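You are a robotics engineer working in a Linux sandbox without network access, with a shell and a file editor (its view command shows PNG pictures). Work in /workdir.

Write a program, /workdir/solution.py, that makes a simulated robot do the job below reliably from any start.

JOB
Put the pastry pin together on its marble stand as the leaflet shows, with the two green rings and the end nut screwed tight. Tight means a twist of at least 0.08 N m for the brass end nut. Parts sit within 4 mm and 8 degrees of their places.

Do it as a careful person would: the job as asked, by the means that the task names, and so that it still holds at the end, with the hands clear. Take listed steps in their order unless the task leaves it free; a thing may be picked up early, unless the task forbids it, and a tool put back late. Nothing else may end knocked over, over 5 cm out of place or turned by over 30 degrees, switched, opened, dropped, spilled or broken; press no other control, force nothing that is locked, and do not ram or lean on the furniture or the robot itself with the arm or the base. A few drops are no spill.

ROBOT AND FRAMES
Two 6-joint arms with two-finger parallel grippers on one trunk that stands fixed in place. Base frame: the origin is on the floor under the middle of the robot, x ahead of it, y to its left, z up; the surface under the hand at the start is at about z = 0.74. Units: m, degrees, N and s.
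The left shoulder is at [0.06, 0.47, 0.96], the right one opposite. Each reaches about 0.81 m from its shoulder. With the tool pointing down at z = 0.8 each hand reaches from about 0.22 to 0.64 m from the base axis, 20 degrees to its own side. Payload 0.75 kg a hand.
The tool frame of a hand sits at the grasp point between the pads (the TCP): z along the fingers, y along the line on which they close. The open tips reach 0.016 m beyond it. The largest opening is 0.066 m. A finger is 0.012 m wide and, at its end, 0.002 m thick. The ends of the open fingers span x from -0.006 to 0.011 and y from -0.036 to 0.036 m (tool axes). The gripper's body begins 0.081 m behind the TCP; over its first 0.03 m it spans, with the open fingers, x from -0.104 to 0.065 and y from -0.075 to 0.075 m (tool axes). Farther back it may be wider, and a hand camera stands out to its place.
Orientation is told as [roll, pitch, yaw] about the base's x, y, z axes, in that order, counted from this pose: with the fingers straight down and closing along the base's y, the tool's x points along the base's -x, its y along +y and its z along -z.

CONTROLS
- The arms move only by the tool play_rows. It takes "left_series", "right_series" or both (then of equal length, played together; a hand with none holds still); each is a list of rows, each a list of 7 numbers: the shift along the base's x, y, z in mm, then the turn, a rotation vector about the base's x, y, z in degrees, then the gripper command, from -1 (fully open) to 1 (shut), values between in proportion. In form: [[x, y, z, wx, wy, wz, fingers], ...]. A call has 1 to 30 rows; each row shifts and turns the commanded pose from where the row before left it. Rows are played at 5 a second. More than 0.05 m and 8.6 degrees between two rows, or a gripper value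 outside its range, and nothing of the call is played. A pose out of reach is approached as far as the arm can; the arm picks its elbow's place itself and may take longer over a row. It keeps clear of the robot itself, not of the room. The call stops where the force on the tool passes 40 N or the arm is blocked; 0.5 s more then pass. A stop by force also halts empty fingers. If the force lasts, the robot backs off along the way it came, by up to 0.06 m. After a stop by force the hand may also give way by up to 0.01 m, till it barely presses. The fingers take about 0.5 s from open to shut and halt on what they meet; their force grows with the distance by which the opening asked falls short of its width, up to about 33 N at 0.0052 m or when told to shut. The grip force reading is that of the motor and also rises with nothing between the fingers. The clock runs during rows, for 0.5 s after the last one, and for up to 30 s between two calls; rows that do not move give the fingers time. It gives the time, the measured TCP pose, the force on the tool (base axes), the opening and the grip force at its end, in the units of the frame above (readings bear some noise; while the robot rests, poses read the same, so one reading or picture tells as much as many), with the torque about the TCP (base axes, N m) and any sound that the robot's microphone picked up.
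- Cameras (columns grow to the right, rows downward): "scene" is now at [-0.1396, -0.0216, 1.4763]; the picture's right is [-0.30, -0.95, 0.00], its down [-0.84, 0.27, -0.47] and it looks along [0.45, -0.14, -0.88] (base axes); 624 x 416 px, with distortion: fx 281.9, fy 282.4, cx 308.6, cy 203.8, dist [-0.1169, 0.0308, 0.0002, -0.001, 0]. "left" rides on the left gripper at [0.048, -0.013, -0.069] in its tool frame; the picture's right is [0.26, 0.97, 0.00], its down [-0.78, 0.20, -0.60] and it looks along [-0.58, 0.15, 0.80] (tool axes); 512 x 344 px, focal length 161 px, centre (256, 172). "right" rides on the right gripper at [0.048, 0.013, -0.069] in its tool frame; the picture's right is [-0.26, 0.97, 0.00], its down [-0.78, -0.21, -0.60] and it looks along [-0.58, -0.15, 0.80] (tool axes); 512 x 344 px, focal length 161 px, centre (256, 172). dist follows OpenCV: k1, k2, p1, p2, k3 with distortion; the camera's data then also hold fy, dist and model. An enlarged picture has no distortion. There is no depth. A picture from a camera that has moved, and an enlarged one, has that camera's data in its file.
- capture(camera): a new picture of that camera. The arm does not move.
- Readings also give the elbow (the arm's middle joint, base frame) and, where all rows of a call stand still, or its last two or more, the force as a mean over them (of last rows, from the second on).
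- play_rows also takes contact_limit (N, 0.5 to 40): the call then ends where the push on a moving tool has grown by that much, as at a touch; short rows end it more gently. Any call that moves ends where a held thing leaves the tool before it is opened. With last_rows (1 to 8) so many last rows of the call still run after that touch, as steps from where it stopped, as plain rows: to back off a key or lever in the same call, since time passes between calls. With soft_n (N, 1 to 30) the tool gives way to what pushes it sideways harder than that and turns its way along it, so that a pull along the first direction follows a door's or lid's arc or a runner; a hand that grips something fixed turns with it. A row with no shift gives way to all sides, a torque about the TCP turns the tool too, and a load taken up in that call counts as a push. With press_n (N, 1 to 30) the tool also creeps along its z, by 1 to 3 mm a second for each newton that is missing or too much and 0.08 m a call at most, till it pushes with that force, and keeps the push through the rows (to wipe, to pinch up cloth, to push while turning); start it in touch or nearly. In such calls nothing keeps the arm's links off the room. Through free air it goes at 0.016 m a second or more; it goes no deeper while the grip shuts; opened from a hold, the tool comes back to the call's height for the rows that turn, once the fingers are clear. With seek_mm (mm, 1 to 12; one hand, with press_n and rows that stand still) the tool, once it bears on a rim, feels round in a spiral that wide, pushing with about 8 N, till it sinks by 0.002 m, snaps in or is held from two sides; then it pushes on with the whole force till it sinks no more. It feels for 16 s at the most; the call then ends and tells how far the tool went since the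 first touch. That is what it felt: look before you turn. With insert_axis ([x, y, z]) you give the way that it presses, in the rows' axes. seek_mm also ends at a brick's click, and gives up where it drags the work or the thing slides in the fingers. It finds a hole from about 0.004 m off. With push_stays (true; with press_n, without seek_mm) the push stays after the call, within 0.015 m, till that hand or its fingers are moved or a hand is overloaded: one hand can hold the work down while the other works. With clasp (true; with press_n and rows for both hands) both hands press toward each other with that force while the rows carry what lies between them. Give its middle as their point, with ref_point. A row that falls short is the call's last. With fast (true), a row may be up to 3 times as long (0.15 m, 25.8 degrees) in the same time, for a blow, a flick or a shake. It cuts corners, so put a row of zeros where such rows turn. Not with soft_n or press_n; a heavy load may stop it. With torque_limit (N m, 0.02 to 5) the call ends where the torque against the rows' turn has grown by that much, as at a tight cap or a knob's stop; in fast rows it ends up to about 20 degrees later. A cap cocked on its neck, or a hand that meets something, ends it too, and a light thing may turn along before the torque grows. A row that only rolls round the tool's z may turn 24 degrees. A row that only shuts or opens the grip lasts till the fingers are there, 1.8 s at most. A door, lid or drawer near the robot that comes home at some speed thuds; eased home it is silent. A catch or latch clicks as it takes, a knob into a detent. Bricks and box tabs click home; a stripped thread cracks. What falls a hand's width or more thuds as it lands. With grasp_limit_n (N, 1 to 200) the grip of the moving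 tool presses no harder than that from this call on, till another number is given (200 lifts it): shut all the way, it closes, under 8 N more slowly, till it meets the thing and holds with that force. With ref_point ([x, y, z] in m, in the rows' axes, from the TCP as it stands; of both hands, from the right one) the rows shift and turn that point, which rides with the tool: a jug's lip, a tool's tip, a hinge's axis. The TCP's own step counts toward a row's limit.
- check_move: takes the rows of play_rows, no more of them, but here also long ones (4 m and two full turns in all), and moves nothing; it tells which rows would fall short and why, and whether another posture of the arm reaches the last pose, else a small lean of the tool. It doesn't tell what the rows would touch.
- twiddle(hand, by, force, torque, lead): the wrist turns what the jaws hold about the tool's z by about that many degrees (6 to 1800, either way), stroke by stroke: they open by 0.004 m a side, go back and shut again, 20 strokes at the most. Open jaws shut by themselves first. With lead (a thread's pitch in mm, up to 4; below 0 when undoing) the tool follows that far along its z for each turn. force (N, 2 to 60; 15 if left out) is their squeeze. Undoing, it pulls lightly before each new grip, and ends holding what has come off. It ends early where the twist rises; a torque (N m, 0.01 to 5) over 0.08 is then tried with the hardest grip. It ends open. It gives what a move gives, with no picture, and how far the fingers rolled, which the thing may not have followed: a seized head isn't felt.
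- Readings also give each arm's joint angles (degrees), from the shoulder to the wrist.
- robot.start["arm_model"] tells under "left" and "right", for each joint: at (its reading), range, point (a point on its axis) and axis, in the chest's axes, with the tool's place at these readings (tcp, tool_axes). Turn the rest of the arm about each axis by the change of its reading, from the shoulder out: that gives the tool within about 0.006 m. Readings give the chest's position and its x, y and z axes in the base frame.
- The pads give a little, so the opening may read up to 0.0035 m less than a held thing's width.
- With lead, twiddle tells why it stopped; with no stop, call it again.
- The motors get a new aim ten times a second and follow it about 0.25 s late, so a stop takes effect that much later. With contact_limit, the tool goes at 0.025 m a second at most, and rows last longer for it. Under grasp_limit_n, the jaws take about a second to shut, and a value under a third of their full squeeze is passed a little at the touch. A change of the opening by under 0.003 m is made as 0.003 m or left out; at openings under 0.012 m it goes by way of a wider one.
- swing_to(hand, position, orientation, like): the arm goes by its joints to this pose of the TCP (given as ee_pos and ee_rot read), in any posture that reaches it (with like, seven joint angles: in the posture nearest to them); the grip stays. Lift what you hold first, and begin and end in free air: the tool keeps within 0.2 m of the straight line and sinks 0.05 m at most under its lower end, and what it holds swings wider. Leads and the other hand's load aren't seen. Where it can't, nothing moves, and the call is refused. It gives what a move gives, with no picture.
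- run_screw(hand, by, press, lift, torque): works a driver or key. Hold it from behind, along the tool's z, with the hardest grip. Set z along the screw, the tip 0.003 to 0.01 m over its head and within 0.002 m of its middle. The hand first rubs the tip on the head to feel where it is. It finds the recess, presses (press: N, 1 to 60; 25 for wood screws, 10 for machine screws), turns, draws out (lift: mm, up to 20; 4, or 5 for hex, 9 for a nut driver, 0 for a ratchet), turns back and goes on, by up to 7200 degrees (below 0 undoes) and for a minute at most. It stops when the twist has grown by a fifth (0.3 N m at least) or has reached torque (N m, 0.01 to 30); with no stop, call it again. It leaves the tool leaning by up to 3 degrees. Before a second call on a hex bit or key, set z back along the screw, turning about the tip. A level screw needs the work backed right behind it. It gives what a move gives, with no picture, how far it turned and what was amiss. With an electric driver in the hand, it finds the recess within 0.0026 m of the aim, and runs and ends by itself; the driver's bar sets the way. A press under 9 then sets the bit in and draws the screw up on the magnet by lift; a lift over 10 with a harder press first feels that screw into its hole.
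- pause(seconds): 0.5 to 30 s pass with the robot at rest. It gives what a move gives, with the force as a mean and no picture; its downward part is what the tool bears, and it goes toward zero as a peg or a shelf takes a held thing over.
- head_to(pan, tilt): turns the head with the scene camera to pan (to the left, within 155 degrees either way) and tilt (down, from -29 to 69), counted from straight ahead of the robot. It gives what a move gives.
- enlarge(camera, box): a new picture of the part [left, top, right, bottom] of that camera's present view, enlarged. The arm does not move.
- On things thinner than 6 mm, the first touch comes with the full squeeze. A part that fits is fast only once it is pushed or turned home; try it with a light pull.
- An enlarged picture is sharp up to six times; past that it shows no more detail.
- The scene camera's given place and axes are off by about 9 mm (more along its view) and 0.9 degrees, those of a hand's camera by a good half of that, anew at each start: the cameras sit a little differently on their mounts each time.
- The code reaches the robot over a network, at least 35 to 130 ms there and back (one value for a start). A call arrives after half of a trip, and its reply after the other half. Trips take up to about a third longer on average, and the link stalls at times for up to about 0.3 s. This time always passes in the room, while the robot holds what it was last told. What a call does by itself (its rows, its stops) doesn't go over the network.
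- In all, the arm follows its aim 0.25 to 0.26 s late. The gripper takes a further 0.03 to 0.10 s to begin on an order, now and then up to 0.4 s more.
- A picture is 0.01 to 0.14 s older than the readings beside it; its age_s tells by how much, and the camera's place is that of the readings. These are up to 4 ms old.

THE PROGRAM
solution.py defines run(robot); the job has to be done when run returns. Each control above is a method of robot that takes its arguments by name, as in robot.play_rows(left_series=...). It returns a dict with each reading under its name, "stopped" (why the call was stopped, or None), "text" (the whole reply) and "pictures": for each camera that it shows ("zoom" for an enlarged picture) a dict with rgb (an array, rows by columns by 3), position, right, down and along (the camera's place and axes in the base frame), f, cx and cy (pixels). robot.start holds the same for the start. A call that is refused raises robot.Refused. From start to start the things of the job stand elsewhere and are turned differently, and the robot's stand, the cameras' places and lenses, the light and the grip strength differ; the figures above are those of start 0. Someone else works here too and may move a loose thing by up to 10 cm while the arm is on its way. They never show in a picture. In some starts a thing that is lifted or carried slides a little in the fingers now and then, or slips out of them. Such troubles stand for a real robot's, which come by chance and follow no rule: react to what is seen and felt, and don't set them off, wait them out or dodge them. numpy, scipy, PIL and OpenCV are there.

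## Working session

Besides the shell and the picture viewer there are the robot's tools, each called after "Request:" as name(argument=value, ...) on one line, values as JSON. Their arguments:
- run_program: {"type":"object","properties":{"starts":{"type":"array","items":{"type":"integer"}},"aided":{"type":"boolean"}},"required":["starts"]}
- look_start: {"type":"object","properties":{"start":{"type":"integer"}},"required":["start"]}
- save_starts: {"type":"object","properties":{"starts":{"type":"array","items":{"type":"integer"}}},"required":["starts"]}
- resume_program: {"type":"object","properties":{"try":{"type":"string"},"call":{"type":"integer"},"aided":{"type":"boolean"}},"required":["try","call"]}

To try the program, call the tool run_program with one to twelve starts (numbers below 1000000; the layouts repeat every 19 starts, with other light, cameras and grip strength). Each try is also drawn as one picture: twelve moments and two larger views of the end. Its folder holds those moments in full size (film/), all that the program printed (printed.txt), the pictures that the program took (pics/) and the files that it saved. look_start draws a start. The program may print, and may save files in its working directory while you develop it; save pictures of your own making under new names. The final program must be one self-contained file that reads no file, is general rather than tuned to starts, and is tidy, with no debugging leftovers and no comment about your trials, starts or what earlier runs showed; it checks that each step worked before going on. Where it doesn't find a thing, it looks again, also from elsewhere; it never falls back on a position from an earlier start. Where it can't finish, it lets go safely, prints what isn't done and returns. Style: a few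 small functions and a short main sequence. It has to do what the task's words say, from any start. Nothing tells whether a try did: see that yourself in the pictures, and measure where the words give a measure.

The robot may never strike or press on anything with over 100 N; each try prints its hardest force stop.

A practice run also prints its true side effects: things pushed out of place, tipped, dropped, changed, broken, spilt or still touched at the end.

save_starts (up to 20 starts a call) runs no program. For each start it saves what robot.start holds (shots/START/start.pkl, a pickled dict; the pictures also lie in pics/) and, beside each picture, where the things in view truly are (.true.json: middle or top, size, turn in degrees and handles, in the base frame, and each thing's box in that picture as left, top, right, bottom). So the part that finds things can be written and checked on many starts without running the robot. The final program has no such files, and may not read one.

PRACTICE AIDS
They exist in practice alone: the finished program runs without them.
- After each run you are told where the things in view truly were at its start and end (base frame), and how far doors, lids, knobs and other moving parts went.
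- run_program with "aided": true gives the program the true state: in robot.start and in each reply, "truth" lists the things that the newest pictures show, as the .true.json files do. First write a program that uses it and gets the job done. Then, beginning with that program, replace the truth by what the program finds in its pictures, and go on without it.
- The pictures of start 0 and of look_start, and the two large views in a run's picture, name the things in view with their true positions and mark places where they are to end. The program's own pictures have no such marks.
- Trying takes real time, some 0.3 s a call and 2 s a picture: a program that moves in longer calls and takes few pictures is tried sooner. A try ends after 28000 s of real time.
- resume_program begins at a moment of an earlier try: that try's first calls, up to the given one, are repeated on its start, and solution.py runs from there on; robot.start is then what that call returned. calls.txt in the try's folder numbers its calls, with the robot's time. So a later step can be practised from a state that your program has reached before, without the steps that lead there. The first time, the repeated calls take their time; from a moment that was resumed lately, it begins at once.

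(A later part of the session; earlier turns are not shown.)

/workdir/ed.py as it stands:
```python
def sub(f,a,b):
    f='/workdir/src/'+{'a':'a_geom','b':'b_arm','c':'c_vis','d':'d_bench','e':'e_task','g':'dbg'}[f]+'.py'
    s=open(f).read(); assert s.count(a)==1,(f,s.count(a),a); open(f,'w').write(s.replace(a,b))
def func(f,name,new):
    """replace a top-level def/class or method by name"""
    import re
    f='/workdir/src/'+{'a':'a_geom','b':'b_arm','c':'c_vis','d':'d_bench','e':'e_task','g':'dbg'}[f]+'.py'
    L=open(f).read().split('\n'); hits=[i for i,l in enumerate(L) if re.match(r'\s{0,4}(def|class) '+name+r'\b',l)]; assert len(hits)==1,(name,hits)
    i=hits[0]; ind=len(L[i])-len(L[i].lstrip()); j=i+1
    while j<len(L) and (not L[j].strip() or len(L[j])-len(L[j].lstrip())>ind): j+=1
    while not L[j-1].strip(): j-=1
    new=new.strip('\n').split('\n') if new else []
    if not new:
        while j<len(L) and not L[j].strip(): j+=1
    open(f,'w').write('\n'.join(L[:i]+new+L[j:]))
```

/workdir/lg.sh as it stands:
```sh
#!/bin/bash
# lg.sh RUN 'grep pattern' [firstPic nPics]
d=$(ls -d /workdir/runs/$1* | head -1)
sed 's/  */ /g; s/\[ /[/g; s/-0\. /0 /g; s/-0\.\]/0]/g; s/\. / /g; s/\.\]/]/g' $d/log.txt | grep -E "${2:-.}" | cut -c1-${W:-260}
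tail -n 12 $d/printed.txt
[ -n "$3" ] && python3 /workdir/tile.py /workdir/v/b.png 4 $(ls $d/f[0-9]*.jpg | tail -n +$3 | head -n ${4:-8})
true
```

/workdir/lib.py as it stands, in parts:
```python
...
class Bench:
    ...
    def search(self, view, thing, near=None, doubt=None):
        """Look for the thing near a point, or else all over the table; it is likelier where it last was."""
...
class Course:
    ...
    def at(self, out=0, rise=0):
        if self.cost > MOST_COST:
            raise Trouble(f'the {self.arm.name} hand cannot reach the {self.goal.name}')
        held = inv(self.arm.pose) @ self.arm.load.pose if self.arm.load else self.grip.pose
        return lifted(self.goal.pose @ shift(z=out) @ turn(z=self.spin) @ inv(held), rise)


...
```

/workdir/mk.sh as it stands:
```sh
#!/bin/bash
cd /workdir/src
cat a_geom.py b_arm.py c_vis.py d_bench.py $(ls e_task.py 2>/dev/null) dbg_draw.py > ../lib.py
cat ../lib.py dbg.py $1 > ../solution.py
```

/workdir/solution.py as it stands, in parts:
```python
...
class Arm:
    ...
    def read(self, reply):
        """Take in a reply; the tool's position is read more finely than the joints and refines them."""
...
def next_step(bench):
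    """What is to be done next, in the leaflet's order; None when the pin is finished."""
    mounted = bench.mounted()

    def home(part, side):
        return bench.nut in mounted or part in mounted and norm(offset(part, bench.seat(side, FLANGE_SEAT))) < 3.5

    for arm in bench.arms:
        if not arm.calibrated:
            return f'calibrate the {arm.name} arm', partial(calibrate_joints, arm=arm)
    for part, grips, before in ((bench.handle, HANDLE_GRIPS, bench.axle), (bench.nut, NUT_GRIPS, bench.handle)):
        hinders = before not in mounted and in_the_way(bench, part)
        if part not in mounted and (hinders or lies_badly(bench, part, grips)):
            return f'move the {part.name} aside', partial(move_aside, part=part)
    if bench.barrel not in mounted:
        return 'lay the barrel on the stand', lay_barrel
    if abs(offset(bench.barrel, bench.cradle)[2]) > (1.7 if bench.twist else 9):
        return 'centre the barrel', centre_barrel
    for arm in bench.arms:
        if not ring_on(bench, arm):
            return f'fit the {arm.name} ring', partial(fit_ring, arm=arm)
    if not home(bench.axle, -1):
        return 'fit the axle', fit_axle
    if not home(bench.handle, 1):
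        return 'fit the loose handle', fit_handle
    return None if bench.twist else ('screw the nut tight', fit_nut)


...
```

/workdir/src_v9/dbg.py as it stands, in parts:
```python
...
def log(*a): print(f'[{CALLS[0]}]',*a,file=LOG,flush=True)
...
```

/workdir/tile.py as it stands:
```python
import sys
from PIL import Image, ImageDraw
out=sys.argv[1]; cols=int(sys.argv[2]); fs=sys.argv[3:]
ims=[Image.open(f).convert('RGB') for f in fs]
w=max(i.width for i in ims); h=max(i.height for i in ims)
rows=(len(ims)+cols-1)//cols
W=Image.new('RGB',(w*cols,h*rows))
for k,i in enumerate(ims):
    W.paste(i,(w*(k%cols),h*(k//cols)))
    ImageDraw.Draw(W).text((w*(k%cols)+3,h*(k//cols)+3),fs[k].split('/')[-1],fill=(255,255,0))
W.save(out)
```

```bash
cd /workdir && cat > e_tmp.py <<'EOF'
from ed import *
sub('e',"(1.7 if bench.twist else 9)","(1.4 if bench.twist else 9)")
EOF
python3 e_tmp.py && ./mk.sh x_0.py && cat src/x_0.py && python3 -c "import ast;ast.parse(open('solution.py').read())"
```

```text
(no output)
```

Request:
run_program(starts=[304,305,309,315,316,317,319,321,322,216,1002,215], aided=true)

```text
start 304: the program ran to its end; ended at 1057 s after 506 calls; force stops 0; side effects: none; picture: runs/062_start304/film.png
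truly, at the start (base frame, m): marble pin stand middle [0.475, -0.059, 0.762], turned -92.0 degrees; pin barrel middle [0.396, 0.02, 0.781], turned 179.0 degrees; green gauge ring middle [0.412, -0.172, 0.744], turned -97.0 degrees; green gauge ring middle [0.318, -0.255, 0.744], turned 119.0 degrees; handled axle middle [0.327, -0.029, 0.766], turned 85.0 degrees; loose pin handle middle [0.383, 0.217, 0.775], turned -93.0 degrees; brass end nut middle [0.322, 0.279, 0.749], turned 49.0 degrees; orange gauge ring middle [0.475, -0.245, 0.744], turned -90.0 degrees; notched rest middle [0.365, -0.03, 0.754], turned -91.0 degrees; orange gauge ring middle [0.475, 0.215, 0.744], turned -90.0 degrees; tamarind ball middle [0.39, 0.317, 0.755], turned -97.0 degrees; pastry pin leaflet middle [0.654, 0.035, 0.873], turned -97.0 degrees; coconut tart middle [0.475, 0.317, 0.751], turned -90.0 degrees
truly, at the end (base frame, m): marble pin stand middle [0.474, -0.059, 0.762], turned -92.0 degrees; pin barrel middle [0.474, -0.06, 0.79], turned -174.0 degrees; green gauge ring middle [0.477, 0.025, 0.789], turned 178.0 degrees; green gauge ring middle [0.472, -0.144, 0.789], turned -2.0 degrees; handled axle middle [0.474, -0.055, 0.789], turned 178.0 degrees; loose pin handle middle [0.478, 0.066, 0.788], turned 178.0 degrees; brass end nut middle [0.479, 0.11, 0.789], turned -2.0 degrees; short divider middle [0.302, 0.575, 0.759], turned -90.0 degrees; short divider middle [0.331, 0.575, 0.759], turned -90.0 degrees; short divider middle [0.36, 0.575, 0.759], turned -90.0 degrees; long divider middle [0.389, 0.575, 0.759], turned -90.0 degrees; coconut tart middle [0.39, 0.393, 0.751], turned -97.0 degrees; divider rack middle [0.36, 0.575, 0.747], turned -90.0 degrees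; long divider middle [0.418, 0.575, 0.759], turned -90.0 degrees; tamarind ball middle [0.39, 0.317, 0.755], turned -97.0 degrees; coconut drop middle [0.475, 0.393, 0.754], turned -90.0 degrees
The pin is together; the nut took a twist of 0.18 N m.

start 305: the program ran to its end; ended at 1261 s after 638 calls; force stops 0; side effects: none; picture: runs/062_start305/film.png
truly, at the start (base frame, m): marble pin stand middle [0.528, -0.07, 0.762], turned -90.0 degrees; pin barrel middle [0.431, -0.032, 0.781], turned 175.0 degrees; green gauge ring middle [0.463, -0.206, 0.744], turned -82.0 degrees; green gauge ring middle [0.376, -0.293, 0.744], turned 175.0 degrees; handled axle middle [0.359, -0.075, 0.766], turned 81.0 degrees; loose pin handle middle [0.38, 0.157, 0.775], turned -22.0 degrees; brass end nut middle [0.441, 0.168, 0.749], turned 117.0 degrees; orange gauge ring middle [0.525, -0.295, 0.744], turned -90.0 degrees; notched rest middle [0.397, -0.079, 0.754], turned -95.0 degrees; tamarind ball middle [0.44, 0.267, 0.755], turned -97.0 degrees; orange gauge ring middle [0.525, 0.165, 0.744], turned -90.0 degrees; pastry pin leaflet middle [0.692, -0.101, 0.873], turned -89.0 degrees; coconut tart middle [0.525, 0.267, 0.751], turned -90.0 degrees; coconut tart middle [0.44, 0.343, 0.751], turned -97.0 degrees
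truly, at the end (base frame, m): marble pin stand middle [0.529, -0.07, 0.762], turned -90.0 degrees; pin barrel middle [0.529, -0.069, 0.79], turned 0.0 degrees; green gauge ring middle [0.529, -0.155, 0.789], turned 0.0 degrees; green gauge ring middle [0.53, 0.016, 0.789], turned 0.0 degrees; handled axle middle [0.529, -0.065, 0.789], turned 180.0 degrees; loose pin handle middle [0.53, 0.057, 0.788], turned 0.0 degrees; brass end nut middle [0.53, 0.101, 0.789], turned 180.0 degrees; short divider middle [0.352, 0.525, 0.759], turned -90.0 degrees; short divider middle [0.381, 0.525, 0.759], turned -90.0 degrees; short divider middle [0.41, 0.525, 0.759], turned -90.0 degrees; long divider middle [0.439, 0.525, 0.759], turned -90.0 degrees; divider rack middle [0.41, 0.525, 0.747], turned -90.0 degrees; long divider middle [0.468, 0.525, 0.759], turned -90.0 degrees; coconut tart middle [0.44, 0.343, 0.751], turned -97.0 degrees; tamarind ball middle [0.44, 0.267, 0.755], turned -97.0 degrees; coconut drop middle [0.525, 0.343, 0.754], turned -90.0 degrees
While trying to fit the left ring: the green ring is not where it was.
The pin is together; the nut took a twist of 0.32 N m.

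start 309: the program ran to its end; ended at 901 s after 539 calls; force stops 0; side effects: none; picture: runs/062_start309/film.png
truly, at the start (base frame, m): marble pin stand middle [0.468, 0.091, 0.762], turned -95.0 degrees; pin barrel middle [0.372, 0.109, 0.781], turned -176.0 degrees; green gauge ring middle [0.485, -0.054, 0.744], turned -105.0 degrees; green gauge ring middle [0.326, -0.17, 0.744], turned 179.0 degrees; handled axle middle [0.307, 0.056, 0.766], turned 89.0 degrees; loose pin handle middle [0.312, 0.263, 0.775], turned 17.0 degrees; brass end nut middle [0.487, 0.245, 0.749], turned -21.0 degrees; orange gauge ring middle [0.475, -0.145, 0.744], turned -90.0 degrees; notched rest middle [0.345, 0.058, 0.754], turned -87.0 degrees; pastry pin leaflet middle [0.649, 0.046, 0.873], turned -87.0 degrees; orange gauge ring middle [0.475, 0.315, 0.744], turned -90.0 degrees; tamarind ball middle [0.39, 0.417, 0.755], turned -97.0 degrees; coconut tart middle [0.475, 0.417, 0.751], turned -90.0 degrees; coconut tart middle [0.39, 0.493, 0.751], turned -97.0 degrees; pink coconut square middle [0.56, 0.417, 0.754], turned -83.0 degrees; coconut drop middle [0.475, 0.493, 0.754], turned -90.0 degrees
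truly, at the end (base frame, m): marble pin stand middle [0.468, 0.093, 0.762], turned -94.0 degrees; pin barrel middle [0.468, 0.096, 0.79], turned 14.0 degrees; green gauge ring middle [0.462, 0.008, 0.789], turned -4.0 degrees; green gauge ring middle [0.473, 0.181, 0.789], turned -3.0 degrees; handled axle middle [0.468, 0.098, 0.789], turned 177.0 degrees; loose pin handle middle [0.324, 0.377, 0.775], turned 49.0 degrees; brass end nut middle [0.385, 0.334, 0.749], turned 80.0 degrees; coconut tart middle [0.39, 0.493, 0.751], turned -97.0 degrees; tamarind ball middle [0.39, 0.417, 0.755], turned -97.0 degrees; coconut drop middle [0.475, 0.493, 0.754], turned -90.0 degrees; coconut tart middle [0.475, 0.417, 0.751], turned -90.0 degrees; short divider middle [0.302, 0.675, 0.759], turned -90.0 degrees; short divider middle [0.331, 0.675, 0.759], turned -90.0 degrees; short divider middle [0.36, 0.675, 0.759], turned -90.0 degrees; long divider middle [0.389, 0.675, 0.759], turned -90.0 degrees; divider rack middle [0.36, 0.675, 0.747], turned -90.0 degrees
While trying to fit the loose handle: the handle jams on the rod.
While trying to fit the loose handle: the handle jams on the rod.
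While trying to fit the loose handle: the handle jams on the rod.
While trying to fit the left ring: a ring has slid off its seat.
While trying to fit the left ring: a ring has slid off its seat.
While trying to fit the left ring: a ring has slid off its seat.
While trying to fit the left ring: a ring has slid off its seat.
While trying to fit the left ring: a ring has slid off its seat.
While trying to fit the left ring: a ring has slid off its seat.
While trying to fit the left ring: a ring has slid off its seat.
While trying to fit the left ring: a ring has slid off its seat.
While trying to fit the left ring: a ring has slid off its seat.
Not done: fit the left ring, and the steps after it.

start 315: the program ran to its end; ended at 2246 s after 1199 calls; force stops 0; side effects: none; picture: runs/062_start315/film.png
truly, at the start (base frame, m): marble pin stand middle [0.473, -0.015, 0.762], turned -91.0 degrees; pin barrel middle [0.388, 0.011, 0.781], turned 180.0 degrees; green gauge ring middle [0.492, -0.163, 0.744], turned -72.0 degrees; green gauge ring middle [0.307, -0.31, 0.744], turned -132.0 degrees; handled axle middle [0.319, -0.038, 0.766], turned 85.0 degrees; loose pin handle middle [0.4, 0.18, 0.775], turned -62.0 degrees; brass end nut middle [0.486, 0.127, 0.749], turned -176.0 degrees; orange gauge ring middle [0.475, -0.245, 0.744], turned -90.0 degrees; notched rest middle [0.357, -0.039, 0.754], turned -91.0 degrees; orange gauge ring middle [0.475, 0.215, 0.744], turned -90.0 degrees; tamarind ball middle [0.39, 0.317, 0.755], turned -97.0 degrees; pastry pin leaflet middle [0.673, 0.01, 0.873], turned -86.0 degrees; coconut tart middle [0.475, 0.317, 0.751], turned -90.0 degrees; coconut tart middle [0.39, 0.393, 0.751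], turned -97.0 degrees; pink coconut square middle [0.56, 0.317, 0.754], turned -83.0 degrees; coconut drop middle [0.475, 0.393, 0.754], turned -90.0 degrees
truly, at the end (base frame, m): marble pin stand middle [0.478, -0.016, 0.762], turned -94.0 degrees; pin barrel middle [0.478, -0.016, 0.79], turned -174.0 degrees; green gauge ring middle [0.472, -0.1, 0.789], turned -3.0 degrees; green gauge ring middle [0.483, 0.069, 0.789], turned -4.0 degrees; handled axle middle [0.478, -0.011, 0.789], turned -4.0 degrees; loose pin handle middle [0.486, 0.109, 0.788], turned -4.0 degrees; brass end nut middle [0.488, 0.153, 0.789], turned -4.0 degrees; short divider middle [0.302, 0.575, 0.759], turned -90.0 degrees; short divider middle [0.331, 0.575, 0.759], turned -90.0 degrees; short divider middle [0.36, 0.575, 0.759], turned -90.0 degrees; coconut tart middle [0.39, 0.393, 0.751], turned -97.0 degrees; long divider middle [0.389, 0.575, 0.759], turned -90.0 degrees; divider rack middle [0.36, 0.575, 0.747], turned -90.0 degrees; long divider middle [0.418, 0.575, 0.759], turned -90.0 degrees; tamarind ball middle [0.39, 0.317, 0.755], turned -97.0 degrees; coconut drop middle [0.475, 0.393, 0.754], turned -90.0 degrees
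While trying to fit the loose handle: the loose handle is not where it was.
While trying to fit the loose handle: the handle jams on the rod.
While trying to fit the loose handle: the handle jams on the rod.
While trying to fit the loose handle: the loose handle catches on its way.
While trying to fit the loose handle: the handle jams on the rod.
While trying to fit the loose handle: the loose handle catches on its way.
While trying to fit the loose handle: the handle jams on the rod.
While trying to fit the loose handle: the loose handle catches on its way.
The pin is together; the nut took a twist of 0.13 N m.

start 316: the program ran to its end; ended at 1369 s after 664 calls; force stops 0; side effects: none; picture: runs/062_start316/film.png
truly, at the start (base frame, m): marble pin stand middle [0.468, -0.023, 0.762], turned -88.0 degrees; pin barrel middle [0.371, 0.082, 0.781], turned -177.0 degrees; green gauge ring middle [0.471, -0.153, 0.744], turned 129.0 degrees; green gauge ring middle [0.371, -0.23, 0.744], turned -34.0 degrees; handled axle middle [0.305, 0.028, 0.766], turned 89.0 degrees; loose pin handle middle [0.41, 0.237, 0.775], turned 77.0 degrees; brass end nut middle [0.453, 0.106, 0.749], turned -120.0 degrees; notched rest middle [0.343, 0.03, 0.754], turned -87.0 degrees; orange gauge ring middle [0.475, -0.245, 0.744], turned -90.0 degrees; orange gauge ring middle [0.475, 0.215, 0.744], turned -90.0 degrees; tamarind ball middle [0.39, 0.317, 0.755], turned -97.0 degrees; coconut tart middle [0.475, 0.317, 0.751], turned -90.0 degrees; coconut tart middle [0.39, 0.393, 0.751], turned -97.0 degrees; pink coconut square middle [0.56, 0.317, 0.754], turned -83.0 degrees; coconut drop middle [0.475, 0.393, 0.754], turned -90.0 degrees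; pastry pin leaflet middle [0.67, -0.046, 0.873], turned -88.0 degrees
truly, at the end (base frame, m): marble pin stand middle [0.468, -0.023, 0.762], turned -88.0 degrees; pin barrel middle [0.468, -0.025, 0.79], turned 2.0 degrees; green gauge ring middle [0.472, -0.109, 0.789], turned 2.0 degrees; green gauge ring middle [0.465, 0.06, 0.789], turned 2.0 degrees; handled axle middle [0.468, -0.02, 0.789], turned 2.0 degrees; loose pin handle middle [0.464, 0.101, 0.788], turned 2.0 degrees; brass end nut middle [0.462, 0.145, 0.789], turned -178.0 degrees; short divider middle [0.302, 0.575, 0.759], turned -90.0 degrees; short divider middle [0.331, 0.575, 0.759], turned -90.0 degrees; short divider middle [0.36, 0.575, 0.759], turned -90.0 degrees; long divider middle [0.389, 0.575, 0.759], turned -90.0 degrees; coconut tart middle [0.39, 0.393, 0.751], turned -97.0 degrees; divider rack middle [0.36, 0.575, 0.747], turned -90.0 degrees; long divider middle [0.418, 0.575, 0.759], turned -90.0 degrees; tamarind ball middle [0.39, 0.317, 0.755], turned -97.0 degrees; coconut drop middle [0.475, 0.393, 0.754], turned -90.0 degrees
While trying to screw the nut tight: the left arm was stopped: stopped in row 9 (left hand): the held thing left the tool; the commanded pose is now the measured one.
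While trying to screw the nut tight: the end nut is not where it was.
The pin is together; the nut took a twist of 0.27 N m.

start 317: the program ran to its end; ended at 1255 s after 679 calls; force stops 0; side effects: none; picture: runs/062_start317/film.png
truly, at the start (base frame, m): marble pin stand middle [0.568, -0.005, 0.762], turned 99.0 degrees; pin barrel middle [0.466, 0.035, 0.781], turned -179.0 degrees; green gauge ring middle [0.542, 0.11, 0.744], turned 89.0 degrees; green gauge ring middle [0.486, -0.217, 0.744], turned -167.0 degrees; handled axle middle [0.399, -0.017, 0.766], turned 87.0 degrees; loose pin handle middle [0.452, 0.235, 0.775], turned -152.0 degrees; brass end nut middle [0.362, 0.23, 0.749], turned 49.0 degrees; notched rest middle [0.437, -0.016, 0.754], turned -89.0 degrees; tamarind ball middle [0.49, 0.367, 0.755], turned -97.0 degrees; orange gauge ring middle [0.575, 0.265, 0.744], turned -90.0 degrees; orange gauge ring middle [0.575, -0.195, 0.744], turned -90.0 degrees; coconut tart middle [0.49, 0.443, 0.751], turned -97.0 degrees; coconut tart middle [0.575, 0.367, 0.751], turned -90.0 degrees
truly, at the end (base frame, m): marble pin stand middle [0.57, -0.006, 0.762], turned 98.0 degrees; pin barrel middle [0.57, -0.007, 0.79], turned 1.0 degrees; green gauge ring middle [0.558, 0.077, 0.789], turned -172.0 degrees; green gauge ring middle [0.582, -0.091, 0.789], turned -172.0 degrees; handled axle middle [0.569, -0.003, 0.789], turned 5.0 degrees; loose pin handle middle [0.551, 0.117, 0.788], turned -172.0 degrees; brass end nut middle [0.544, 0.16, 0.789], turned -171.0 degrees; short divider middle [0.402, 0.625, 0.759], turned -90.0 degrees; coconut tart middle [0.49, 0.443, 0.751], turned -97.0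 degrees; short divider middle [0.431, 0.625, 0.759], turned -90.0 degrees; tamarind ball middle [0.49, 0.367, 0.755], turned -97.0 degrees; short divider middle [0.46, 0.625, 0.759], turned -90.0 degrees; divider rack middle [0.46, 0.625, 0.747], turned -90.0 degrees; long divider middle [0.489, 0.625, 0.759], turned -90.0 degrees; long divider middle [0.518, 0.625, 0.759], turned -90.0 degrees; coconut drop middle [0.575, 0.443, 0.754], turned -90.0 degrees
While trying to fit the left ring: the green ring is not where it was.
While trying to screw the nut tight: the left arm was stopped: stopped in row 7 (left hand): the held thing left the tool; the commanded pose is now the measured one.
The pin is together; the nut took a twist of 0.18 N m.

start 319: the program ran to its end; ended at 1146 s after 579 calls; force stops 0; side effects: none; picture: runs/062_start319/film.png
truly, at the start (base frame, m): marble pin stand middle [0.511, 0.069, 0.762], turned -88.0 degrees; pin barrel middle [0.426, 0.111, 0.781], turned -179.0 degrees; green gauge ring middle [0.46, -0.101, 0.744], turned -82.0 degrees; green gauge ring middle [0.351, -0.168, 0.744], turned 116.0 degrees; handled axle middle [0.359, 0.06, 0.766], turned 87.0 degrees; loose pin handle middle [0.456, 0.267, 0.775], turned 141.0 degrees; brass end nut middle [0.37, 0.279, 0.749], turned -41.0 degrees; orange gauge ring middle [0.525, 0.265, 0.744], turned -90.0 degrees; tamarind ball middle [0.44, 0.367, 0.755], turned -97.0 degrees; coconut tart middle [0.525, 0.367, 0.751], turned -90.0 degrees; notched rest middle [0.397, 0.061, 0.754], turned -89.0 degrees; coconut tart middle [0.44, 0.443, 0.751], turned -97.0 degrees; pink coconut square middle [0.61, 0.367, 0.754], turned -83.0 degrees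; coconut drop middle [0.525, 0.443, 0.754], turned -90.0 degrees; orange gauge ring middle [0.525, -0.195, 0.744], turned -90.0 degrees; pink coconut square middle [0.61, 0.443, 0.754], turned -83.0 degrees
truly, at the end (base frame, m): marble pin stand middle [0.511, 0.069, 0.762], turned -87.0 degrees; pin barrel middle [0.511, 0.068, 0.79], turned -167.0 degrees; green gauge ring middle [0.515, -0.016, 0.789], turned -177.0 degrees; green gauge ring middle [0.507, 0.153, 0.789], turned 3.0 degrees; handled axle middle [0.511, 0.073, 0.789], turned -177.0 degrees; loose pin handle middle [0.505, 0.194, 0.788], turned -177.0 degrees; brass end nut middle [0.503, 0.238, 0.789], turned 3.0 degrees; coconut tart middle [0.44, 0.443, 0.751], turned -97.0 degrees; short divider middle [0.352, 0.625, 0.759], turned -90.0 degrees; short divider middle [0.381, 0.625, 0.759], turned -90.0 degrees; tamarind ball middle [0.44, 0.367, 0.755], turned -97.0 degrees; short divider middle [0.41, 0.625, 0.759], turned -90.0 degrees; long divider middle [0.439, 0.625, 0.759], turned -90.0 degrees; divider rack middle [0.41, 0.625, 0.747], turned -90.0 degrees; long divider middle [0.468, 0.625, 0.759], turned -90.0 degrees; coconut drop middle [0.525, 0.443, 0.754], turned -90.0 degrees
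While trying to fit the loose handle: the handle jams on the rod.
The pin is together; the nut took a twist of 0.22 N m.

start 321: the program ran to its end; ended at 1053 s after 529 calls; force stops 0; side effects: none; picture: runs/062_start321/film.png
truly, at the start (base frame, m): marble pin stand middle [0.519, 0.092, 0.762], turned -95.0 degrees; pin barrel middle [0.416, 0.021, 0.781], turned -179.0 degrees; green gauge ring middle [0.523, -0.095, 0.744], turned -128.0 degrees; green gauge ring middle [0.438, -0.27, 0.744], turned -138.0 degrees; handled axle middle [0.349, -0.03, 0.766], turned 87.0 degrees; loose pin handle middle [0.381, 0.221, 0.775], turned -34.0 degrees; brass end nut middle [0.46, 0.223, 0.749], turned -48.0 degrees; notched rest middle [0.387, -0.03, 0.754], turned -89.0 degrees; tamarind ball middle [0.44, 0.317, 0.755], turned -97.0 degrees; orange gauge ring middle [0.525, 0.215, 0.744], turned -90.0 degrees; coconut tart middle [0.525, 0.317, 0.751], turned -90.0 degrees; coconut tart middle [0.44, 0.393, 0.751], turned -97.0 degrees; orange gauge ring middle [0.525, -0.245, 0.744], turned -90.0 degrees
truly, at the end (base frame, m): marble pin stand middle [0.52, 0.092, 0.762], turned -95.0 degrees; pin barrel middle [0.52, 0.092, 0.79], turned -5.0 degrees; green gauge ring middle [0.513, 0.007, 0.789], turned 175.0 degrees; green gauge ring middle [0.527, 0.176, 0.789], turned 175.0 degrees; handled axle middle [0.52, 0.096, 0.789], turned 175.0 degrees; loose pin handle middle [0.531, 0.217, 0.788], turned 175.0 degrees; brass end nut middle [0.535, 0.261, 0.789], turned -5.0 degrees; short divider middle [0.352, 0.575, 0.759], turned -90.0 degrees; short divider middle [0.381, 0.575, 0.759], turned -90.0 degrees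; short divider middle [0.41, 0.575, 0.759], turned -90.0 degrees; coconut tart middle [0.44, 0.393, 0.751], turned -97.0 degrees; long divider middle [0.439, 0.575, 0.759], turned -90.0 degrees; divider rack middle [0.41, 0.575, 0.747], turned -90.0 degrees; long divider middle [0.468, 0.575, 0.759], turned -90.0 degrees; tamarind ball middle [0.44, 0.317, 0.755], turned -97.0 degrees; coconut drop middle [0.525, 0.393, 0.754], turned -90.0 degrees
While trying to fit the left ring: the green ring is not where it was.
The pin is together; the nut took a twist of 0.25 N m.

start 322: the program ran to its end; ended at 1294 s after 665 calls; force stops 0; side effects: none; picture: runs/062_start322/film.png
truly, at the start (base frame, m): marble pin stand middle [0.478, -0.02, 0.762], turned -90.0 degrees; pin barrel middle [0.386, 0.055, 0.781], turned -175.0 degrees; green gauge ring middle [0.404, -0.159, 0.744], turned -73.0 degrees; green gauge ring middle [0.382, -0.263, 0.744], turned -18.0 degrees; handled axle middle [0.322, -0.001, 0.766], turned 91.0 degrees; loose pin handle middle [0.386, 0.252, 0.775], turned 41.0 degrees; brass end nut middle [0.298, 0.225, 0.749], turned -38.0 degrees; orange gauge ring middle [0.475, -0.245, 0.744], turned -90.0 degrees; notched rest middle [0.36, 0.002, 0.754], turned -85.0 degrees; pastry pin leaflet middle [0.653, -0.051, 0.873], turned -97.0 degrees; tamarind ball middle [0.39, 0.317, 0.755], turned -97.0 degrees; orange gauge ring middle [0.475, 0.215, 0.744], turned -90.0 degrees; coconut tart middle [0.475, 0.317, 0.751], turned -90.0 degrees; coconut tart middle [0.39, 0.393, 0.751], turned -97.0 degrees
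truly, at the end (base frame, m): marble pin stand middle [0.486, 0.044, 0.762], turned -87.0 degrees; pin barrel middle [0.486, 0.045, 0.79], turned 3.0 degrees; green gauge ring middle [0.49, -0.04, 0.789], turned 3.0 degrees; green gauge ring middle [0.482, 0.129, 0.789], turned 3.0 degrees; handled axle middle [0.485, 0.05, 0.789], turned -177.0 degrees; loose pin handle middle [0.48, 0.171, 0.788], turned -177.0 degrees; brass end nut middle [0.478, 0.215, 0.789], turned -177.0 degrees; short divider middle [0.331, 0.575, 0.759], turned -90.0 degrees; short divider middle [0.302, 0.575, 0.759], turned -90.0 degrees; short divider middle [0.36, 0.575, 0.759], turned -90.0 degrees; coconut tart middle [0.39, 0.393, 0.751], turned -97.0 degrees; long divider middle [0.389, 0.575, 0.759], turned -90.0 degrees; divider rack middle [0.36, 0.575, 0.747], turned -90.0 degrees; long divider middle [0.418, 0.575, 0.759], turned -90.0 degrees; tamarind ball middle [0.39, 0.317, 0.755], turned -97.0 degrees; coconut drop middle [0.475, 0.393, 0.754], turned -90.0 degrees
While trying to calibrate the right arm: the right hand does not see the stand and the barrel.
The pin is together; the nut took a twist of 0.16 N m.

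start 216: the program ran to its end; ended at 1442 s after 746 calls; force stops 0; side effects: none; picture: runs/062_start216/film.png
truly, at the start (base frame, m): marble pin stand middle [0.449, -0.035, 0.762], turned -90.0 degrees; pin barrel middle [0.365, 0.005, 0.781], turned 178.0 degrees; green gauge ring middle [0.427, -0.16, 0.744], turned -85.0 degrees; green gauge ring middle [0.332, -0.27, 0.744], turned 126.0 degrees; handled axle middle [0.295, -0.042, 0.766], turned 84.0 degrees; loose pin handle middle [0.482, 0.133, 0.775], turned -54.0 degrees; brass end nut middle [0.395, 0.188, 0.749], turned 94.0 degrees; notched rest middle [0.333, -0.043, 0.754], turned -92.0 degrees; orange gauge ring middle [0.475, 0.215, 0.744], turned -90.0 degrees; tamarind ball middle [0.39, 0.317, 0.755], turned -97.0 degrees; coconut tart middle [0.475, 0.317, 0.751], turned -90.0 degrees; coconut tart middle [0.39, 0.393, 0.751], turned -97.0 degrees; pastry pin leaflet middle [0.671, 0.026, 0.873], turned -84.0 degrees; pink coconut square middle [0.56, 0.317, 0.754], turned -83.0 degrees; orange gauge ring middle [0.475, -0.245, 0.744], turned -90.0 degrees; coconut drop middle [0.475, 0.393, 0.754], turned -90.0 degrees
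truly, at the end (base frame, m): marble pin stand middle [0.451, -0.036, 0.762], turned -91.0 degrees; pin barrel middle [0.451, -0.036, 0.79], turned 179.0 degrees; green gauge ring middle [0.449, -0.12, 0.789], turned -1.0 degrees; green gauge ring middle [0.453, 0.049, 0.789], turned 179.0 degrees; handled axle middle [0.451, -0.031, 0.789], turned -1.0 degrees; loose pin handle middle [0.454, 0.09, 0.788], turned 179.0 degrees; brass end nut middle [0.455, 0.134, 0.789], turned 179.0 degrees; short divider middle [0.302, 0.575, 0.759], turned -90.0 degrees; short divider middle [0.331, 0.575, 0.759], turned -90.0 degrees; short divider middle [0.36, 0.575, 0.759], turned -90.0 degrees; long divider middle [0.389, 0.575, 0.759], turned -90.0 degrees; coconut tart middle [0.39, 0.393, 0.751], turned -97.0 degrees; divider rack middle [0.36, 0.575, 0.747], turned -90.0 degrees; long divider middle [0.418, 0.575, 0.759], turned -90.0 degrees; tamarind ball middle [0.39, 0.317, 0.755], turned -97.0 degrees; coconut drop middle [0.475, 0.393, 0.754], turned -90.0 degrees
While trying to move the loose handle aside: the loose handle is not where it was.
While trying to move the end nut aside: the end nut is not where it was.
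While trying to fit the loose handle: the handle jams on the rod.
While trying to screw the nut tight: the end nut has not gone onto its seat.
The pin is together; the nut took a twist of 0.28 N m.

start 1002: the program ran to its end; ended at 1156 s after 570 calls; force stops 0; side effects: none; picture: runs/062_start1002/film.png
truly, at the start (base frame, m): marble pin stand middle [0.466, 0.027, 0.762], turned -84.0 degrees; pin barrel middle [0.362, 0.078, 0.781], turned -177.0 degrees; green gauge ring middle [0.409, -0.093, 0.744], turned -85.0 degrees; green gauge ring middle [0.35, -0.197, 0.744], turned 74.0 degrees; handled axle middle [0.296, 0.026, 0.766], turned 88.0 degrees; loose pin handle middle [0.305, 0.294, 0.775], turned -99.0 degrees; brass end nut middle [0.427, 0.156, 0.749], turned 10.0 degrees; orange gauge ring middle [0.475, -0.195, 0.744], turned -90.0 degrees; orange gauge ring middle [0.475, 0.265, 0.744], turned -90.0 degrees; notched rest middle [0.334, 0.027, 0.754], turned -88.0 degrees; tamarind ball middle [0.39, 0.367, 0.755], turned -97.0 degrees; coconut tart middle [0.475, 0.367, 0.751], turned -90.0 degrees; coconut tart middle [0.39, 0.443, 0.751], turned -97.0 degrees; pink coconut square middle [0.56, 0.367, 0.754], turned -83.0 degrees; coconut drop middle [0.475, 0.443, 0.754], turned -90.0 degrees; pastry pin leaflet middle [0.665, 0.051, 0.873], turned -81.0 degrees
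truly, at the end (base frame, m): marble pin stand middle [0.466, 0.027, 0.762], turned -84.0 degrees; pin barrel middle [0.466, 0.027, 0.79], turned 6.0 degrees; green gauge ring middle [0.474, -0.057, 0.789], turned -174.0 degrees; green gauge ring middle [0.457, 0.111, 0.789], turned -174.0 degrees; handled axle middle [0.465, 0.031, 0.789], turned 6.0 degrees; loose pin handle middle [0.453, 0.151, 0.788], turned 6.0 degrees; brass end nut middle [0.448, 0.195, 0.789], turned 6.0 degrees; coconut tart middle [0.39, 0.443, 0.751], turned -97.0 degrees; tamarind ball middle [0.39, 0.367, 0.755], turned -97.0 degrees; short divider middle [0.302, 0.625, 0.759], turned -90.0 degrees; short divider middle [0.331, 0.625, 0.759], turned -90.0 degrees; short divider middle [0.36, 0.625, 0.759], turned -90.0 degrees; coconut drop middle [0.475, 0.443, 0.754], turned -90.0 degrees; long divider middle [0.389, 0.625, 0.759], turned -90.0 degrees; divider rack middle [0.36, 0.625, 0.747], turned -90.0 degrees; long divider middle [0.418, 0.625, 0.759], turned -90.0 degrees
The pin is together; the nut took a twist of 0.12 N m.

start 215: the program ran to its end; ended at 1113 s after 537 calls; force stops 0; side effects: none; picture: runs/062_start215/film.png
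truly, at the start (base frame, m): marble pin stand middle [0.525, -0.062, 0.762], turned -88.0 degrees; pin barrel middle [0.418, -0.014, 0.781], turned -174.0 degrees; green gauge ring middle [0.531, -0.194, 0.744], turned 112.0 degrees; green gauge ring middle [0.39, -0.302, 0.744], turned 111.0 degrees; handled axle middle [0.355, -0.071, 0.766], turned 92.0 degrees; loose pin handle middle [0.529, 0.069, 0.775], turned -8.0 degrees; brass end nut middle [0.446, 0.137, 0.749], turned -76.0 degrees; notched rest middle [0.393, -0.067, 0.754], turned -84.0 degrees; orange gauge ring middle [0.525, 0.165, 0.744], turned -90.0 degrees; tamarind ball middle [0.44, 0.267, 0.755], turned -97.0 degrees; orange gauge ring middle [0.525, -0.295, 0.744], turned -90.0 degrees; coconut tart middle [0.525, 0.267, 0.751], turned -90.0 degrees; coconut tart middle [0.44, 0.343, 0.751], turned -97.0 degrees; coconut drop middle [0.525, 0.343, 0.754], turned -90.0 degrees; pink coconut square middle [0.61, 0.267, 0.754], turned -83.0 degrees; pastry pin leaflet middle [0.71, -0.07, 0.873], turned -96.0 degrees
truly, at the end (base frame, m): marble pin stand middle [0.526, -0.062, 0.762], turned -87.0 degrees; pin barrel middle [0.526, -0.062, 0.79], turned 3.0 degrees; green gauge ring middle [0.53, -0.147, 0.789], turned 3.0 degrees; green gauge ring middle [0.522, 0.022, 0.789], turned -177.0 degrees; handled axle middle [0.526, -0.058, 0.789], turned 3.0 degrees; loose pin handle middle [0.52, 0.063, 0.788], turned -177.0 degrees; brass end nut middle [0.517, 0.107, 0.789], turned 3.0 degrees; short divider middle [0.352, 0.525, 0.759], turned -90.0 degrees; short divider middle [0.381, 0.525, 0.759], turned -90.0 degrees; short divider middle [0.41, 0.525, 0.759], turned -90.0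 degrees; long divider middle [0.439, 0.525, 0.759], turned -90.0 degrees; divider rack middle [0.41, 0.525, 0.747], turned -90.0 degrees; long divider middle [0.468, 0.525, 0.759], turned -90.0 degrees; coconut tart middle [0.44, 0.343, 0.751], turned -97.0 degrees; tamarind ball middle [0.44, 0.267, 0.755], turned -97.0 degrees; coconut drop middle [0.525, 0.343, 0.754], turned -90.0 degrees
The pin is together; the nut took a twist of 0.27 N m.
```

```bash
cd /workdir && for s in 309 315 319 216; do echo == $s; W=170 ./lg.sh 062_start$s | awk '/STEP fit the loose/{f=1} /STEP screw/{f=0} f' | grep -E 'ADVANCE|SEATED|TROUBLE|ERR|COURSE left' | grep -v While | cut -c1-125 | head -${N:-21}; done
```

```text
== 309
[344] COURSE left rod cost 1.5 spin 270 pen 0
[345] COURSE left loose handle cost 0.9 spin 100 pen 0
[358] ERR pre loose handle [1.1 -0.1 -0.9] tilt 91 90.4 yaw 86.0 86.5 at [1.2 -2.9 208.3]
[358] ERR post loose handle [0.9 1.1 -0.7] tilt 91 89.7 yaw 86.0 86.3 at [1.2 -2.9 208.3]
[358] SEATED loose handle [1 -1.2 5.6]
[361] ERR pre loose handle [1.1 1.9 -0.8] tilt 93 90.3 yaw 87.0 87.0 at [1.9 -2.9 187.3]
[361] ERR post loose handle [1.4 1 -0.7] tilt 93 92.6 yaw 87.0 87.3 at [1.9 -2.9 187.3]
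[361] SEATED loose handle [-0.1 -0.4 -15.5]
[362] ADVANCE loose handle [-4.1 -6.4 63.7] 48 moved [0.3 -13.7 0 ]
[362] TROUBLE the handle jams on the rod @ fit_handle < run < run < <module> < _run_code < _run_module_as_main
[372] COURSE left table cost 0.9 spin 270 pen 0
[393] COURSE left rod cost 1.5 spin 270 pen 0
[394] COURSE left loose handle cost 0.8 spin 260 pen 0
[406] ERR pre loose handle [0.6 -0.5 -0.6] tilt 90 89.8 yaw 87.0 86.7 at [3.3 -1.9 209.2]
[406] ERR post loose handle [0.7 -0.1 -0.3] tilt 90 89.3 yaw 87.0 86.8 at [3.3 -1.9 209.2]
[406] SEATED loose handle [2 -0.3 5.1]
[411] ERR pre loose handle [0.7 0 -0.9] tilt 92 90.2 yaw 85.0 86.6 at [1.8 -2.9 186.3]
[411] ERR post loose handle [0.8 -0.1 -1.1] tilt 92 91.6 yaw 85.0 86.4 at [1.8 -2.9 186.3]
[411] SEATED loose handle [0.6 0 -17.3]
[412] ADVANCE loose handle [-4.7 -7.3 63.5] 48 moved [0.1 -14.8 0 ]
[412] TROUBLE the handle jams on the rod @ fit_handle < run < run < <module> < _run_code < _run_module_as_main
== 315
[318] COURSE left rod cost 1.5 spin 270 pen 0
[319] COURSE left loose handle cost 1.1 spin 50 pen 0
[323] TROUBLE the loose handle is not where it was @ grasp < pick < fetch < fit_handle < run < run
[347] COURSE left rod cost 1.5 spin 270 pen 0
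[348] COURSE left loose handle cost 0.8 spin 130 pen 0
[362] ERR pre loose handle [1 -0.4 -0.6] tilt 90 90.0 yaw 90.0 89.2 at [0.5 -1.9 212 ]
[362] ERR post loose handle [0.7 0 0.7] tilt 90 90.4 yaw 90.0 89.4 at [0.5 -1.9 212 ]
[362] SEATED loose handle [2.4 2.4 3.9]
[365] ERR pre loose handle [2.2 0.5 0.6] tilt 91 90.2 yaw 97.0 89.7 at [-6.4 -7.9 205.1]
[365] ERR post loose handle [2 0.9 0.6] tilt 91 90.8 yaw 97.0 89.3 at [-6.4 -7.9 205.1]
[365] SEATED loose handle [-4.5 -3.6 0.4]
[371] ERR pre loose handle [2.7 0.4 -1.2] tilt 91 90.4 yaw 95.0 89.3 at [0.7 -3.9 209 ]
[371] ERR post loose handle [2.4 1.1 0.2] tilt 91 90.7 yaw 95.0 89.1 at [0.7 -3.9 209 ]
[371] SEATED loose handle [1.5 -1.6 4 ]
[377] ERR pre loose handle [1.7 2.8 0 ] tilt 96 90.3 yaw 134.0 89.0 at [0.3 -2.9 187 ]
[377] ERR post loose handle [1.7 1.2 -0.6] tilt 96 95.9 yaw 134.0 88.9 at [0.3 -2.9 187 ]
[377] SEATED loose handle [1.3 3 -17.3]
[378] ADVANCE loose handle [-1.4 -0.3 59.9] 48 moved [1.1 -3.1 -0.9]
[378] TROUBLE the handle jams on the rod @ fit_handle < run < run < <module> < _run_code < _run_module_as_main
[388] COURSE left table cost 0.9 spin 130 pen 0
[408] COURSE left rod cost 1.5 spin 270 pen 0
== 319
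[272] COURSE left rod cost 1.3 spin 280 pen 0
[273] COURSE left loose handle cost 0.7 spin 230 pen 0
[285] ERR pre loose handle [0.9 -0.5 0.1] tilt 90 89.8 yaw 92.0 93.0 at [1 0.1 208.3]
[285] ERR post loose handle [0.3 1.1 0.1] tilt 90 89.2 yaw 92.0 92.8 at [1 0.1 208.3]
[285] SEATED loose handle [2.2 2.1 5.6]
[288] ERR pre loose handle [0.2 1.9 -0.3] tilt 93 90.9 yaw 98.0 92.6 at [-0.7 -1.9 184.2]
[288] ERR post loose handle [0.3 1.9 -0.7] tilt 93 92.4 yaw 98.0 92.3 at [-0.7 -1.9 184.2]
[288] SEATED loose handle [0.7 1 -17.8]
[289] ADVANCE loose handle [-0.6 -1.8 61.9] 48 moved [0.2 -13.5 -0.1]
[290] ADVANCE loose handle [-0.3 -2 48.4] 32 moved [2 -3.6 0.3]
[290] TROUBLE the handle jams on the rod @ fit_handle < run < run < <module> < _run_code < _run_module_as_main
[300] COURSE left table cost 0.7 spin 230 pen 0
[320] COURSE left rod cost 1.4 spin 280 pen 0
[321] COURSE left loose handle cost 0.8 spin 240 pen 0
[333] ERR pre loose handle [1.4 -0.5 -0.4] tilt 90 90.1 yaw 94.0 92.8 at [0 -0.9 206.3]
[333] ERR post loose handle [0.8 1.3 -0.7] tilt 90 89.9 yaw 94.0 92.6 at [0 -0.9 206.3]
[333] SEATED loose handle [1.7 -1 5.6]
[338] ERR pre loose handle [1.1 2.2 -0.3] tilt 91 90.2 yaw 94.0 92.4 at [-0.7 0.1 182.2]
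[338] ERR post loose handle [1.2 2.5 -0.6] tilt 91 90.2 yaw 94.0 91.9 at [-0.7 0.1 182.2]
[338] SEATED loose handle [0.9 -0.3 -19.5]
[339] ADVANCE loose handle [-1.9 -2.8 60.3] 48 moved [0.4 -12.2 -0.2]
== 216
[401] COURSE left rod cost 1.4 spin 280 pen 0
[402] COURSE left loose handle cost 1.3 spin 200 pen 0
[418] ERR pre loose handle [-1.9 0.6 -0.9] tilt 89 89.6 yaw 90.0 87.9 at [-0.3 2.1 213 ]
[418] ERR post loose handle [-1.5 0 -0.8] tilt 89 89.2 yaw 90.0 87.7 at [-0.3 2.1 213 ]
[418] SEATED loose handle [1.2 5.1 5.1]
[424] ERR pre loose handle [-1.2 0.7 -0.8] tilt 94 90.8 yaw 81.0 87.9 at [-0.6 -3.9 191 ]
[424] ERR post loose handle [-1 -0.1 -0.8] tilt 94 93.5 yaw 81.0 88.1 at [-0.6 -3.9 191 ]
[424] SEATED loose handle [-0.2 0.6 -16.9]
[425] ADVANCE loose handle [-1.2 -2.2 63 ] 48 moved [-0.7 -11.8 0.4]
[426] ADVANCE loose handle [-1.1 -1.8 51.1] 32 moved [2.3 -4.3 -1.2]
[426] TROUBLE the handle jams on the rod @ fit_handle < run < run < <module> < _run_code < _run_module_as_main
[436] COURSE left table cost 0.9 spin 140 pen 0
[456] COURSE left rod cost 1.5 spin 270 pen 0
[457] COURSE left loose handle cost 1.0 spin 140 pen 0
[471] ERR pre loose handle [-1.1 0.3 0.2] tilt 90 90.0 yaw 89.0 87.8 at [0 -0.9 212.1]
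[471] ERR post loose handle [-0.8 0.3 -0.2] tilt 90 89.6 yaw 89.0 87.6 at [0 -0.9 212.1]
[471] SEATED loose handle [2.4 2.3 4.9]
[475] ERR pre loose handle [1.4 1.2 -0.1] tilt 93 90.1 yaw 86.0 88.8 at [-6 -6.9 204.3]
[475] ERR post loose handle [1.6 1.1 -0.7] tilt 93 91.8 yaw 86.0 88.3 at [-6 -6.9 204.3]
[475] TROUBLE the loose handle is not seen in line with its seat @ shortfall < shortfall < slide_on < fit_handle < run < run
[475] SEATED loose handle [-4.2 -5.1 -3.4]
```

```bash
cd /workdir && cat > t26.py <<'EOF'
import re,glob,sys
for d in sorted(sum([glob.glob(f'runs/{r}_start*') for r in sys.argv[1:]],[])):
    L=[re.sub(r'\s+',' ',l) for l in open(d+'/log.txt')]
    out=[]; 
    for i,l in enumerate(L):
        if 'ERR post loose' in l:
            m=re.search(r'tilt (\d+) .* at \[(.*)\]',l); at=[float(v) for v in m.group(2).split()]
            s=next((x for x in L[i:i+5] if 'SEATED' in x),None)
            s=[float(v) for v in re.search(r'handle \[(.*)\]',s).group(1).split()] if s else None
            e=[float(v) for v in re.search(r'handle \[(.*?)\]',l).group(1).split()]
            if s and s[2]>1.5: out.append(f'| tip~({at[0]+s[0]:.1f},{at[1]-s[1]:.1f})' if 0 else f'| aim({at[0]-s[0]:.1f},{at[1]-s[1]:.1f})')
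            else: out.append(f'c({at[0]:.1f},{at[1]:.1f}) t{m.group(1)} z{s[2] if s else ""}')
        if 'jams on' in l: out.append('JAM')
    print(d[5:],*out[:14])
EOF
python3 t26.py 058 062; W=200 ./lg.sh 062_start216 | awk -F'[][]' '$2>=405 && $2<=424' | grep -E 'f0[0-9]+ (left|scene)' | grep -v ' n ring\[[^]]*\]$' | cut -c1-190
```

```text
058_start1002 | aim(-0.2,-2.1) c(-0.7,-2.9) t92 z-17.4
058_start1004 | aim(-1.8,-5.0) c(-6.9,-7.9) t93 z0.7 | aim(-1.1,-2.5) c(-0.4,-2.9) t94 z-17.7
058_start1009 | aim(3.0,0.5) c(0.5,1.1) t89 z-16.9
058_start1010 | aim(1.8,3.2) c(2.0,1.1) t87 z-17.8
058_start1011 | aim(0.6,-1.1) c(-3.2,-2.9) t92 z-2.6 | aim(-0.7,3.2) c(0.5,2.1) t89 z-16.8
058_start215
058_start216 | aim(1.1,-0.6) c(0.1,-0.9) t91 z-18.0
058_start217 | aim(1.3,-0.5) c(-0.2,-0.9) t91 z-21.7
058_start218 | aim(2.1,-0.6) c(1.6,0.1) t91 z-17.4
058_start219 | aim(-1.2,-2.3) c(-2.6,-3.9) t91 z-0.4 | aim(-1.9,-5.1) c(-2.4,-5.9) t93 z-0.5 | aim(-0.9,-3.7) c(-0.3,-1.9) t91 z-18.9
062_start1002 | aim(1.8,0.8) c(2.3,-2.9) t94 z-16.8
062_start215 | aim(0.8,0.8) c(-0.1,0.1) t90 z-22.3
062_start216 | aim(-1.5,-3.0) c(-0.6,-3.9) t94 z-16.9 JAM | aim(-2.4,-3.2) c(-6.0,-6.9) t93 z-3.4 | aim(-2.0,3.2) c(-0.4,2.1) t90 z-18.5
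062_start304 | aim(3.6,1.9) c(1.3,2.1) t89 z-16.4
062_start305 | aim(1.1,1.1) c(0.9,0.1) t90 z-17.2
062_start309 | aim(0.2,-1.7) c(1.9,-2.9) t93 z-15.5 JAM | aim(1.3,-1.6) c(1.8,-2.9) t92 z-17.3 JAM | aim(0.1,-2.2) c(0.8,-2.9) t94 z-18.0 JAM
062_start315 | aim(-1.9,-4.3) c(-6.4,-7.9) t91 z0.4 | aim(-0.8,-2.3) c(0.3,-2.9) t96 z-17.3 JAM | aim(-0.8,-2.6) c(-0.6,-2.9) t94 z-15.1 JAM | aim(0.1,-2.9) c(-1.7,-3.9) t94 z-5.3 | aim(-1.4,-5.1) c(-1.5,-4.9) t95 z-4.3 | aim(-1.6,-5.6) c(-8.5,-7.9) t90 z0.6
062_start316 | aim(3.4,1.5) c(2.5,-0.9) t90 z-17.7
062_start317 | aim(0.9,-0.8) c(0.2,-1.9) t91 z-17.0
062_start319 | aim(-1.2,-2.0) c(-0.7,-1.9) t93 z-17.8 JAM | aim(-1.7,0.1) c(-0.7,0.1) t91 z-19.5
062_start321 | aim(-0.8,-1.1) c(-0.7,-2.9) t91 z-13.5
062_start322 | aim(0.0,-2.0) c(0.9,-2.9) t92 z-18.2
[406] f085 left 0.73 left[0.1 0.1 0 0.1 0 0 ] handle[-0.2 0.1 0 -0.1 0 0 ]
[415] f086 left 0.83 handle[-0.1 0.1 -0.5 0 -0.3 0 ]
[418] f087 scene 0.91 scene[0 0.3 -0.5 0 0 -0.1]
[418] f087 scene 0.77 barrel[0.3 0.3 0 0.3 -0.2 0 ]
[418] f087 scene 0.91 axle[-0.9 -0.1 1.5 0.8 0 0 ]
[418] f087 scene 0.86 handle[-0.3 0.3 -0.3 0.1 0.4 0.1]
[424] f088 scene 0.89 scene[-0.2 0.5 -0.2 0 0 -0.1]
[424] f088 scene 0.81 barrel[0 0 0.1 -0.1 0.1 0 ]
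[424] f088 scene 0.95 axle[-0.1 0 0 -0.2 0 0 ]
[424] f088 scene 0.87 handle[-1.6 -0.1 -1.9 0.2 -2.8 0.2]
```

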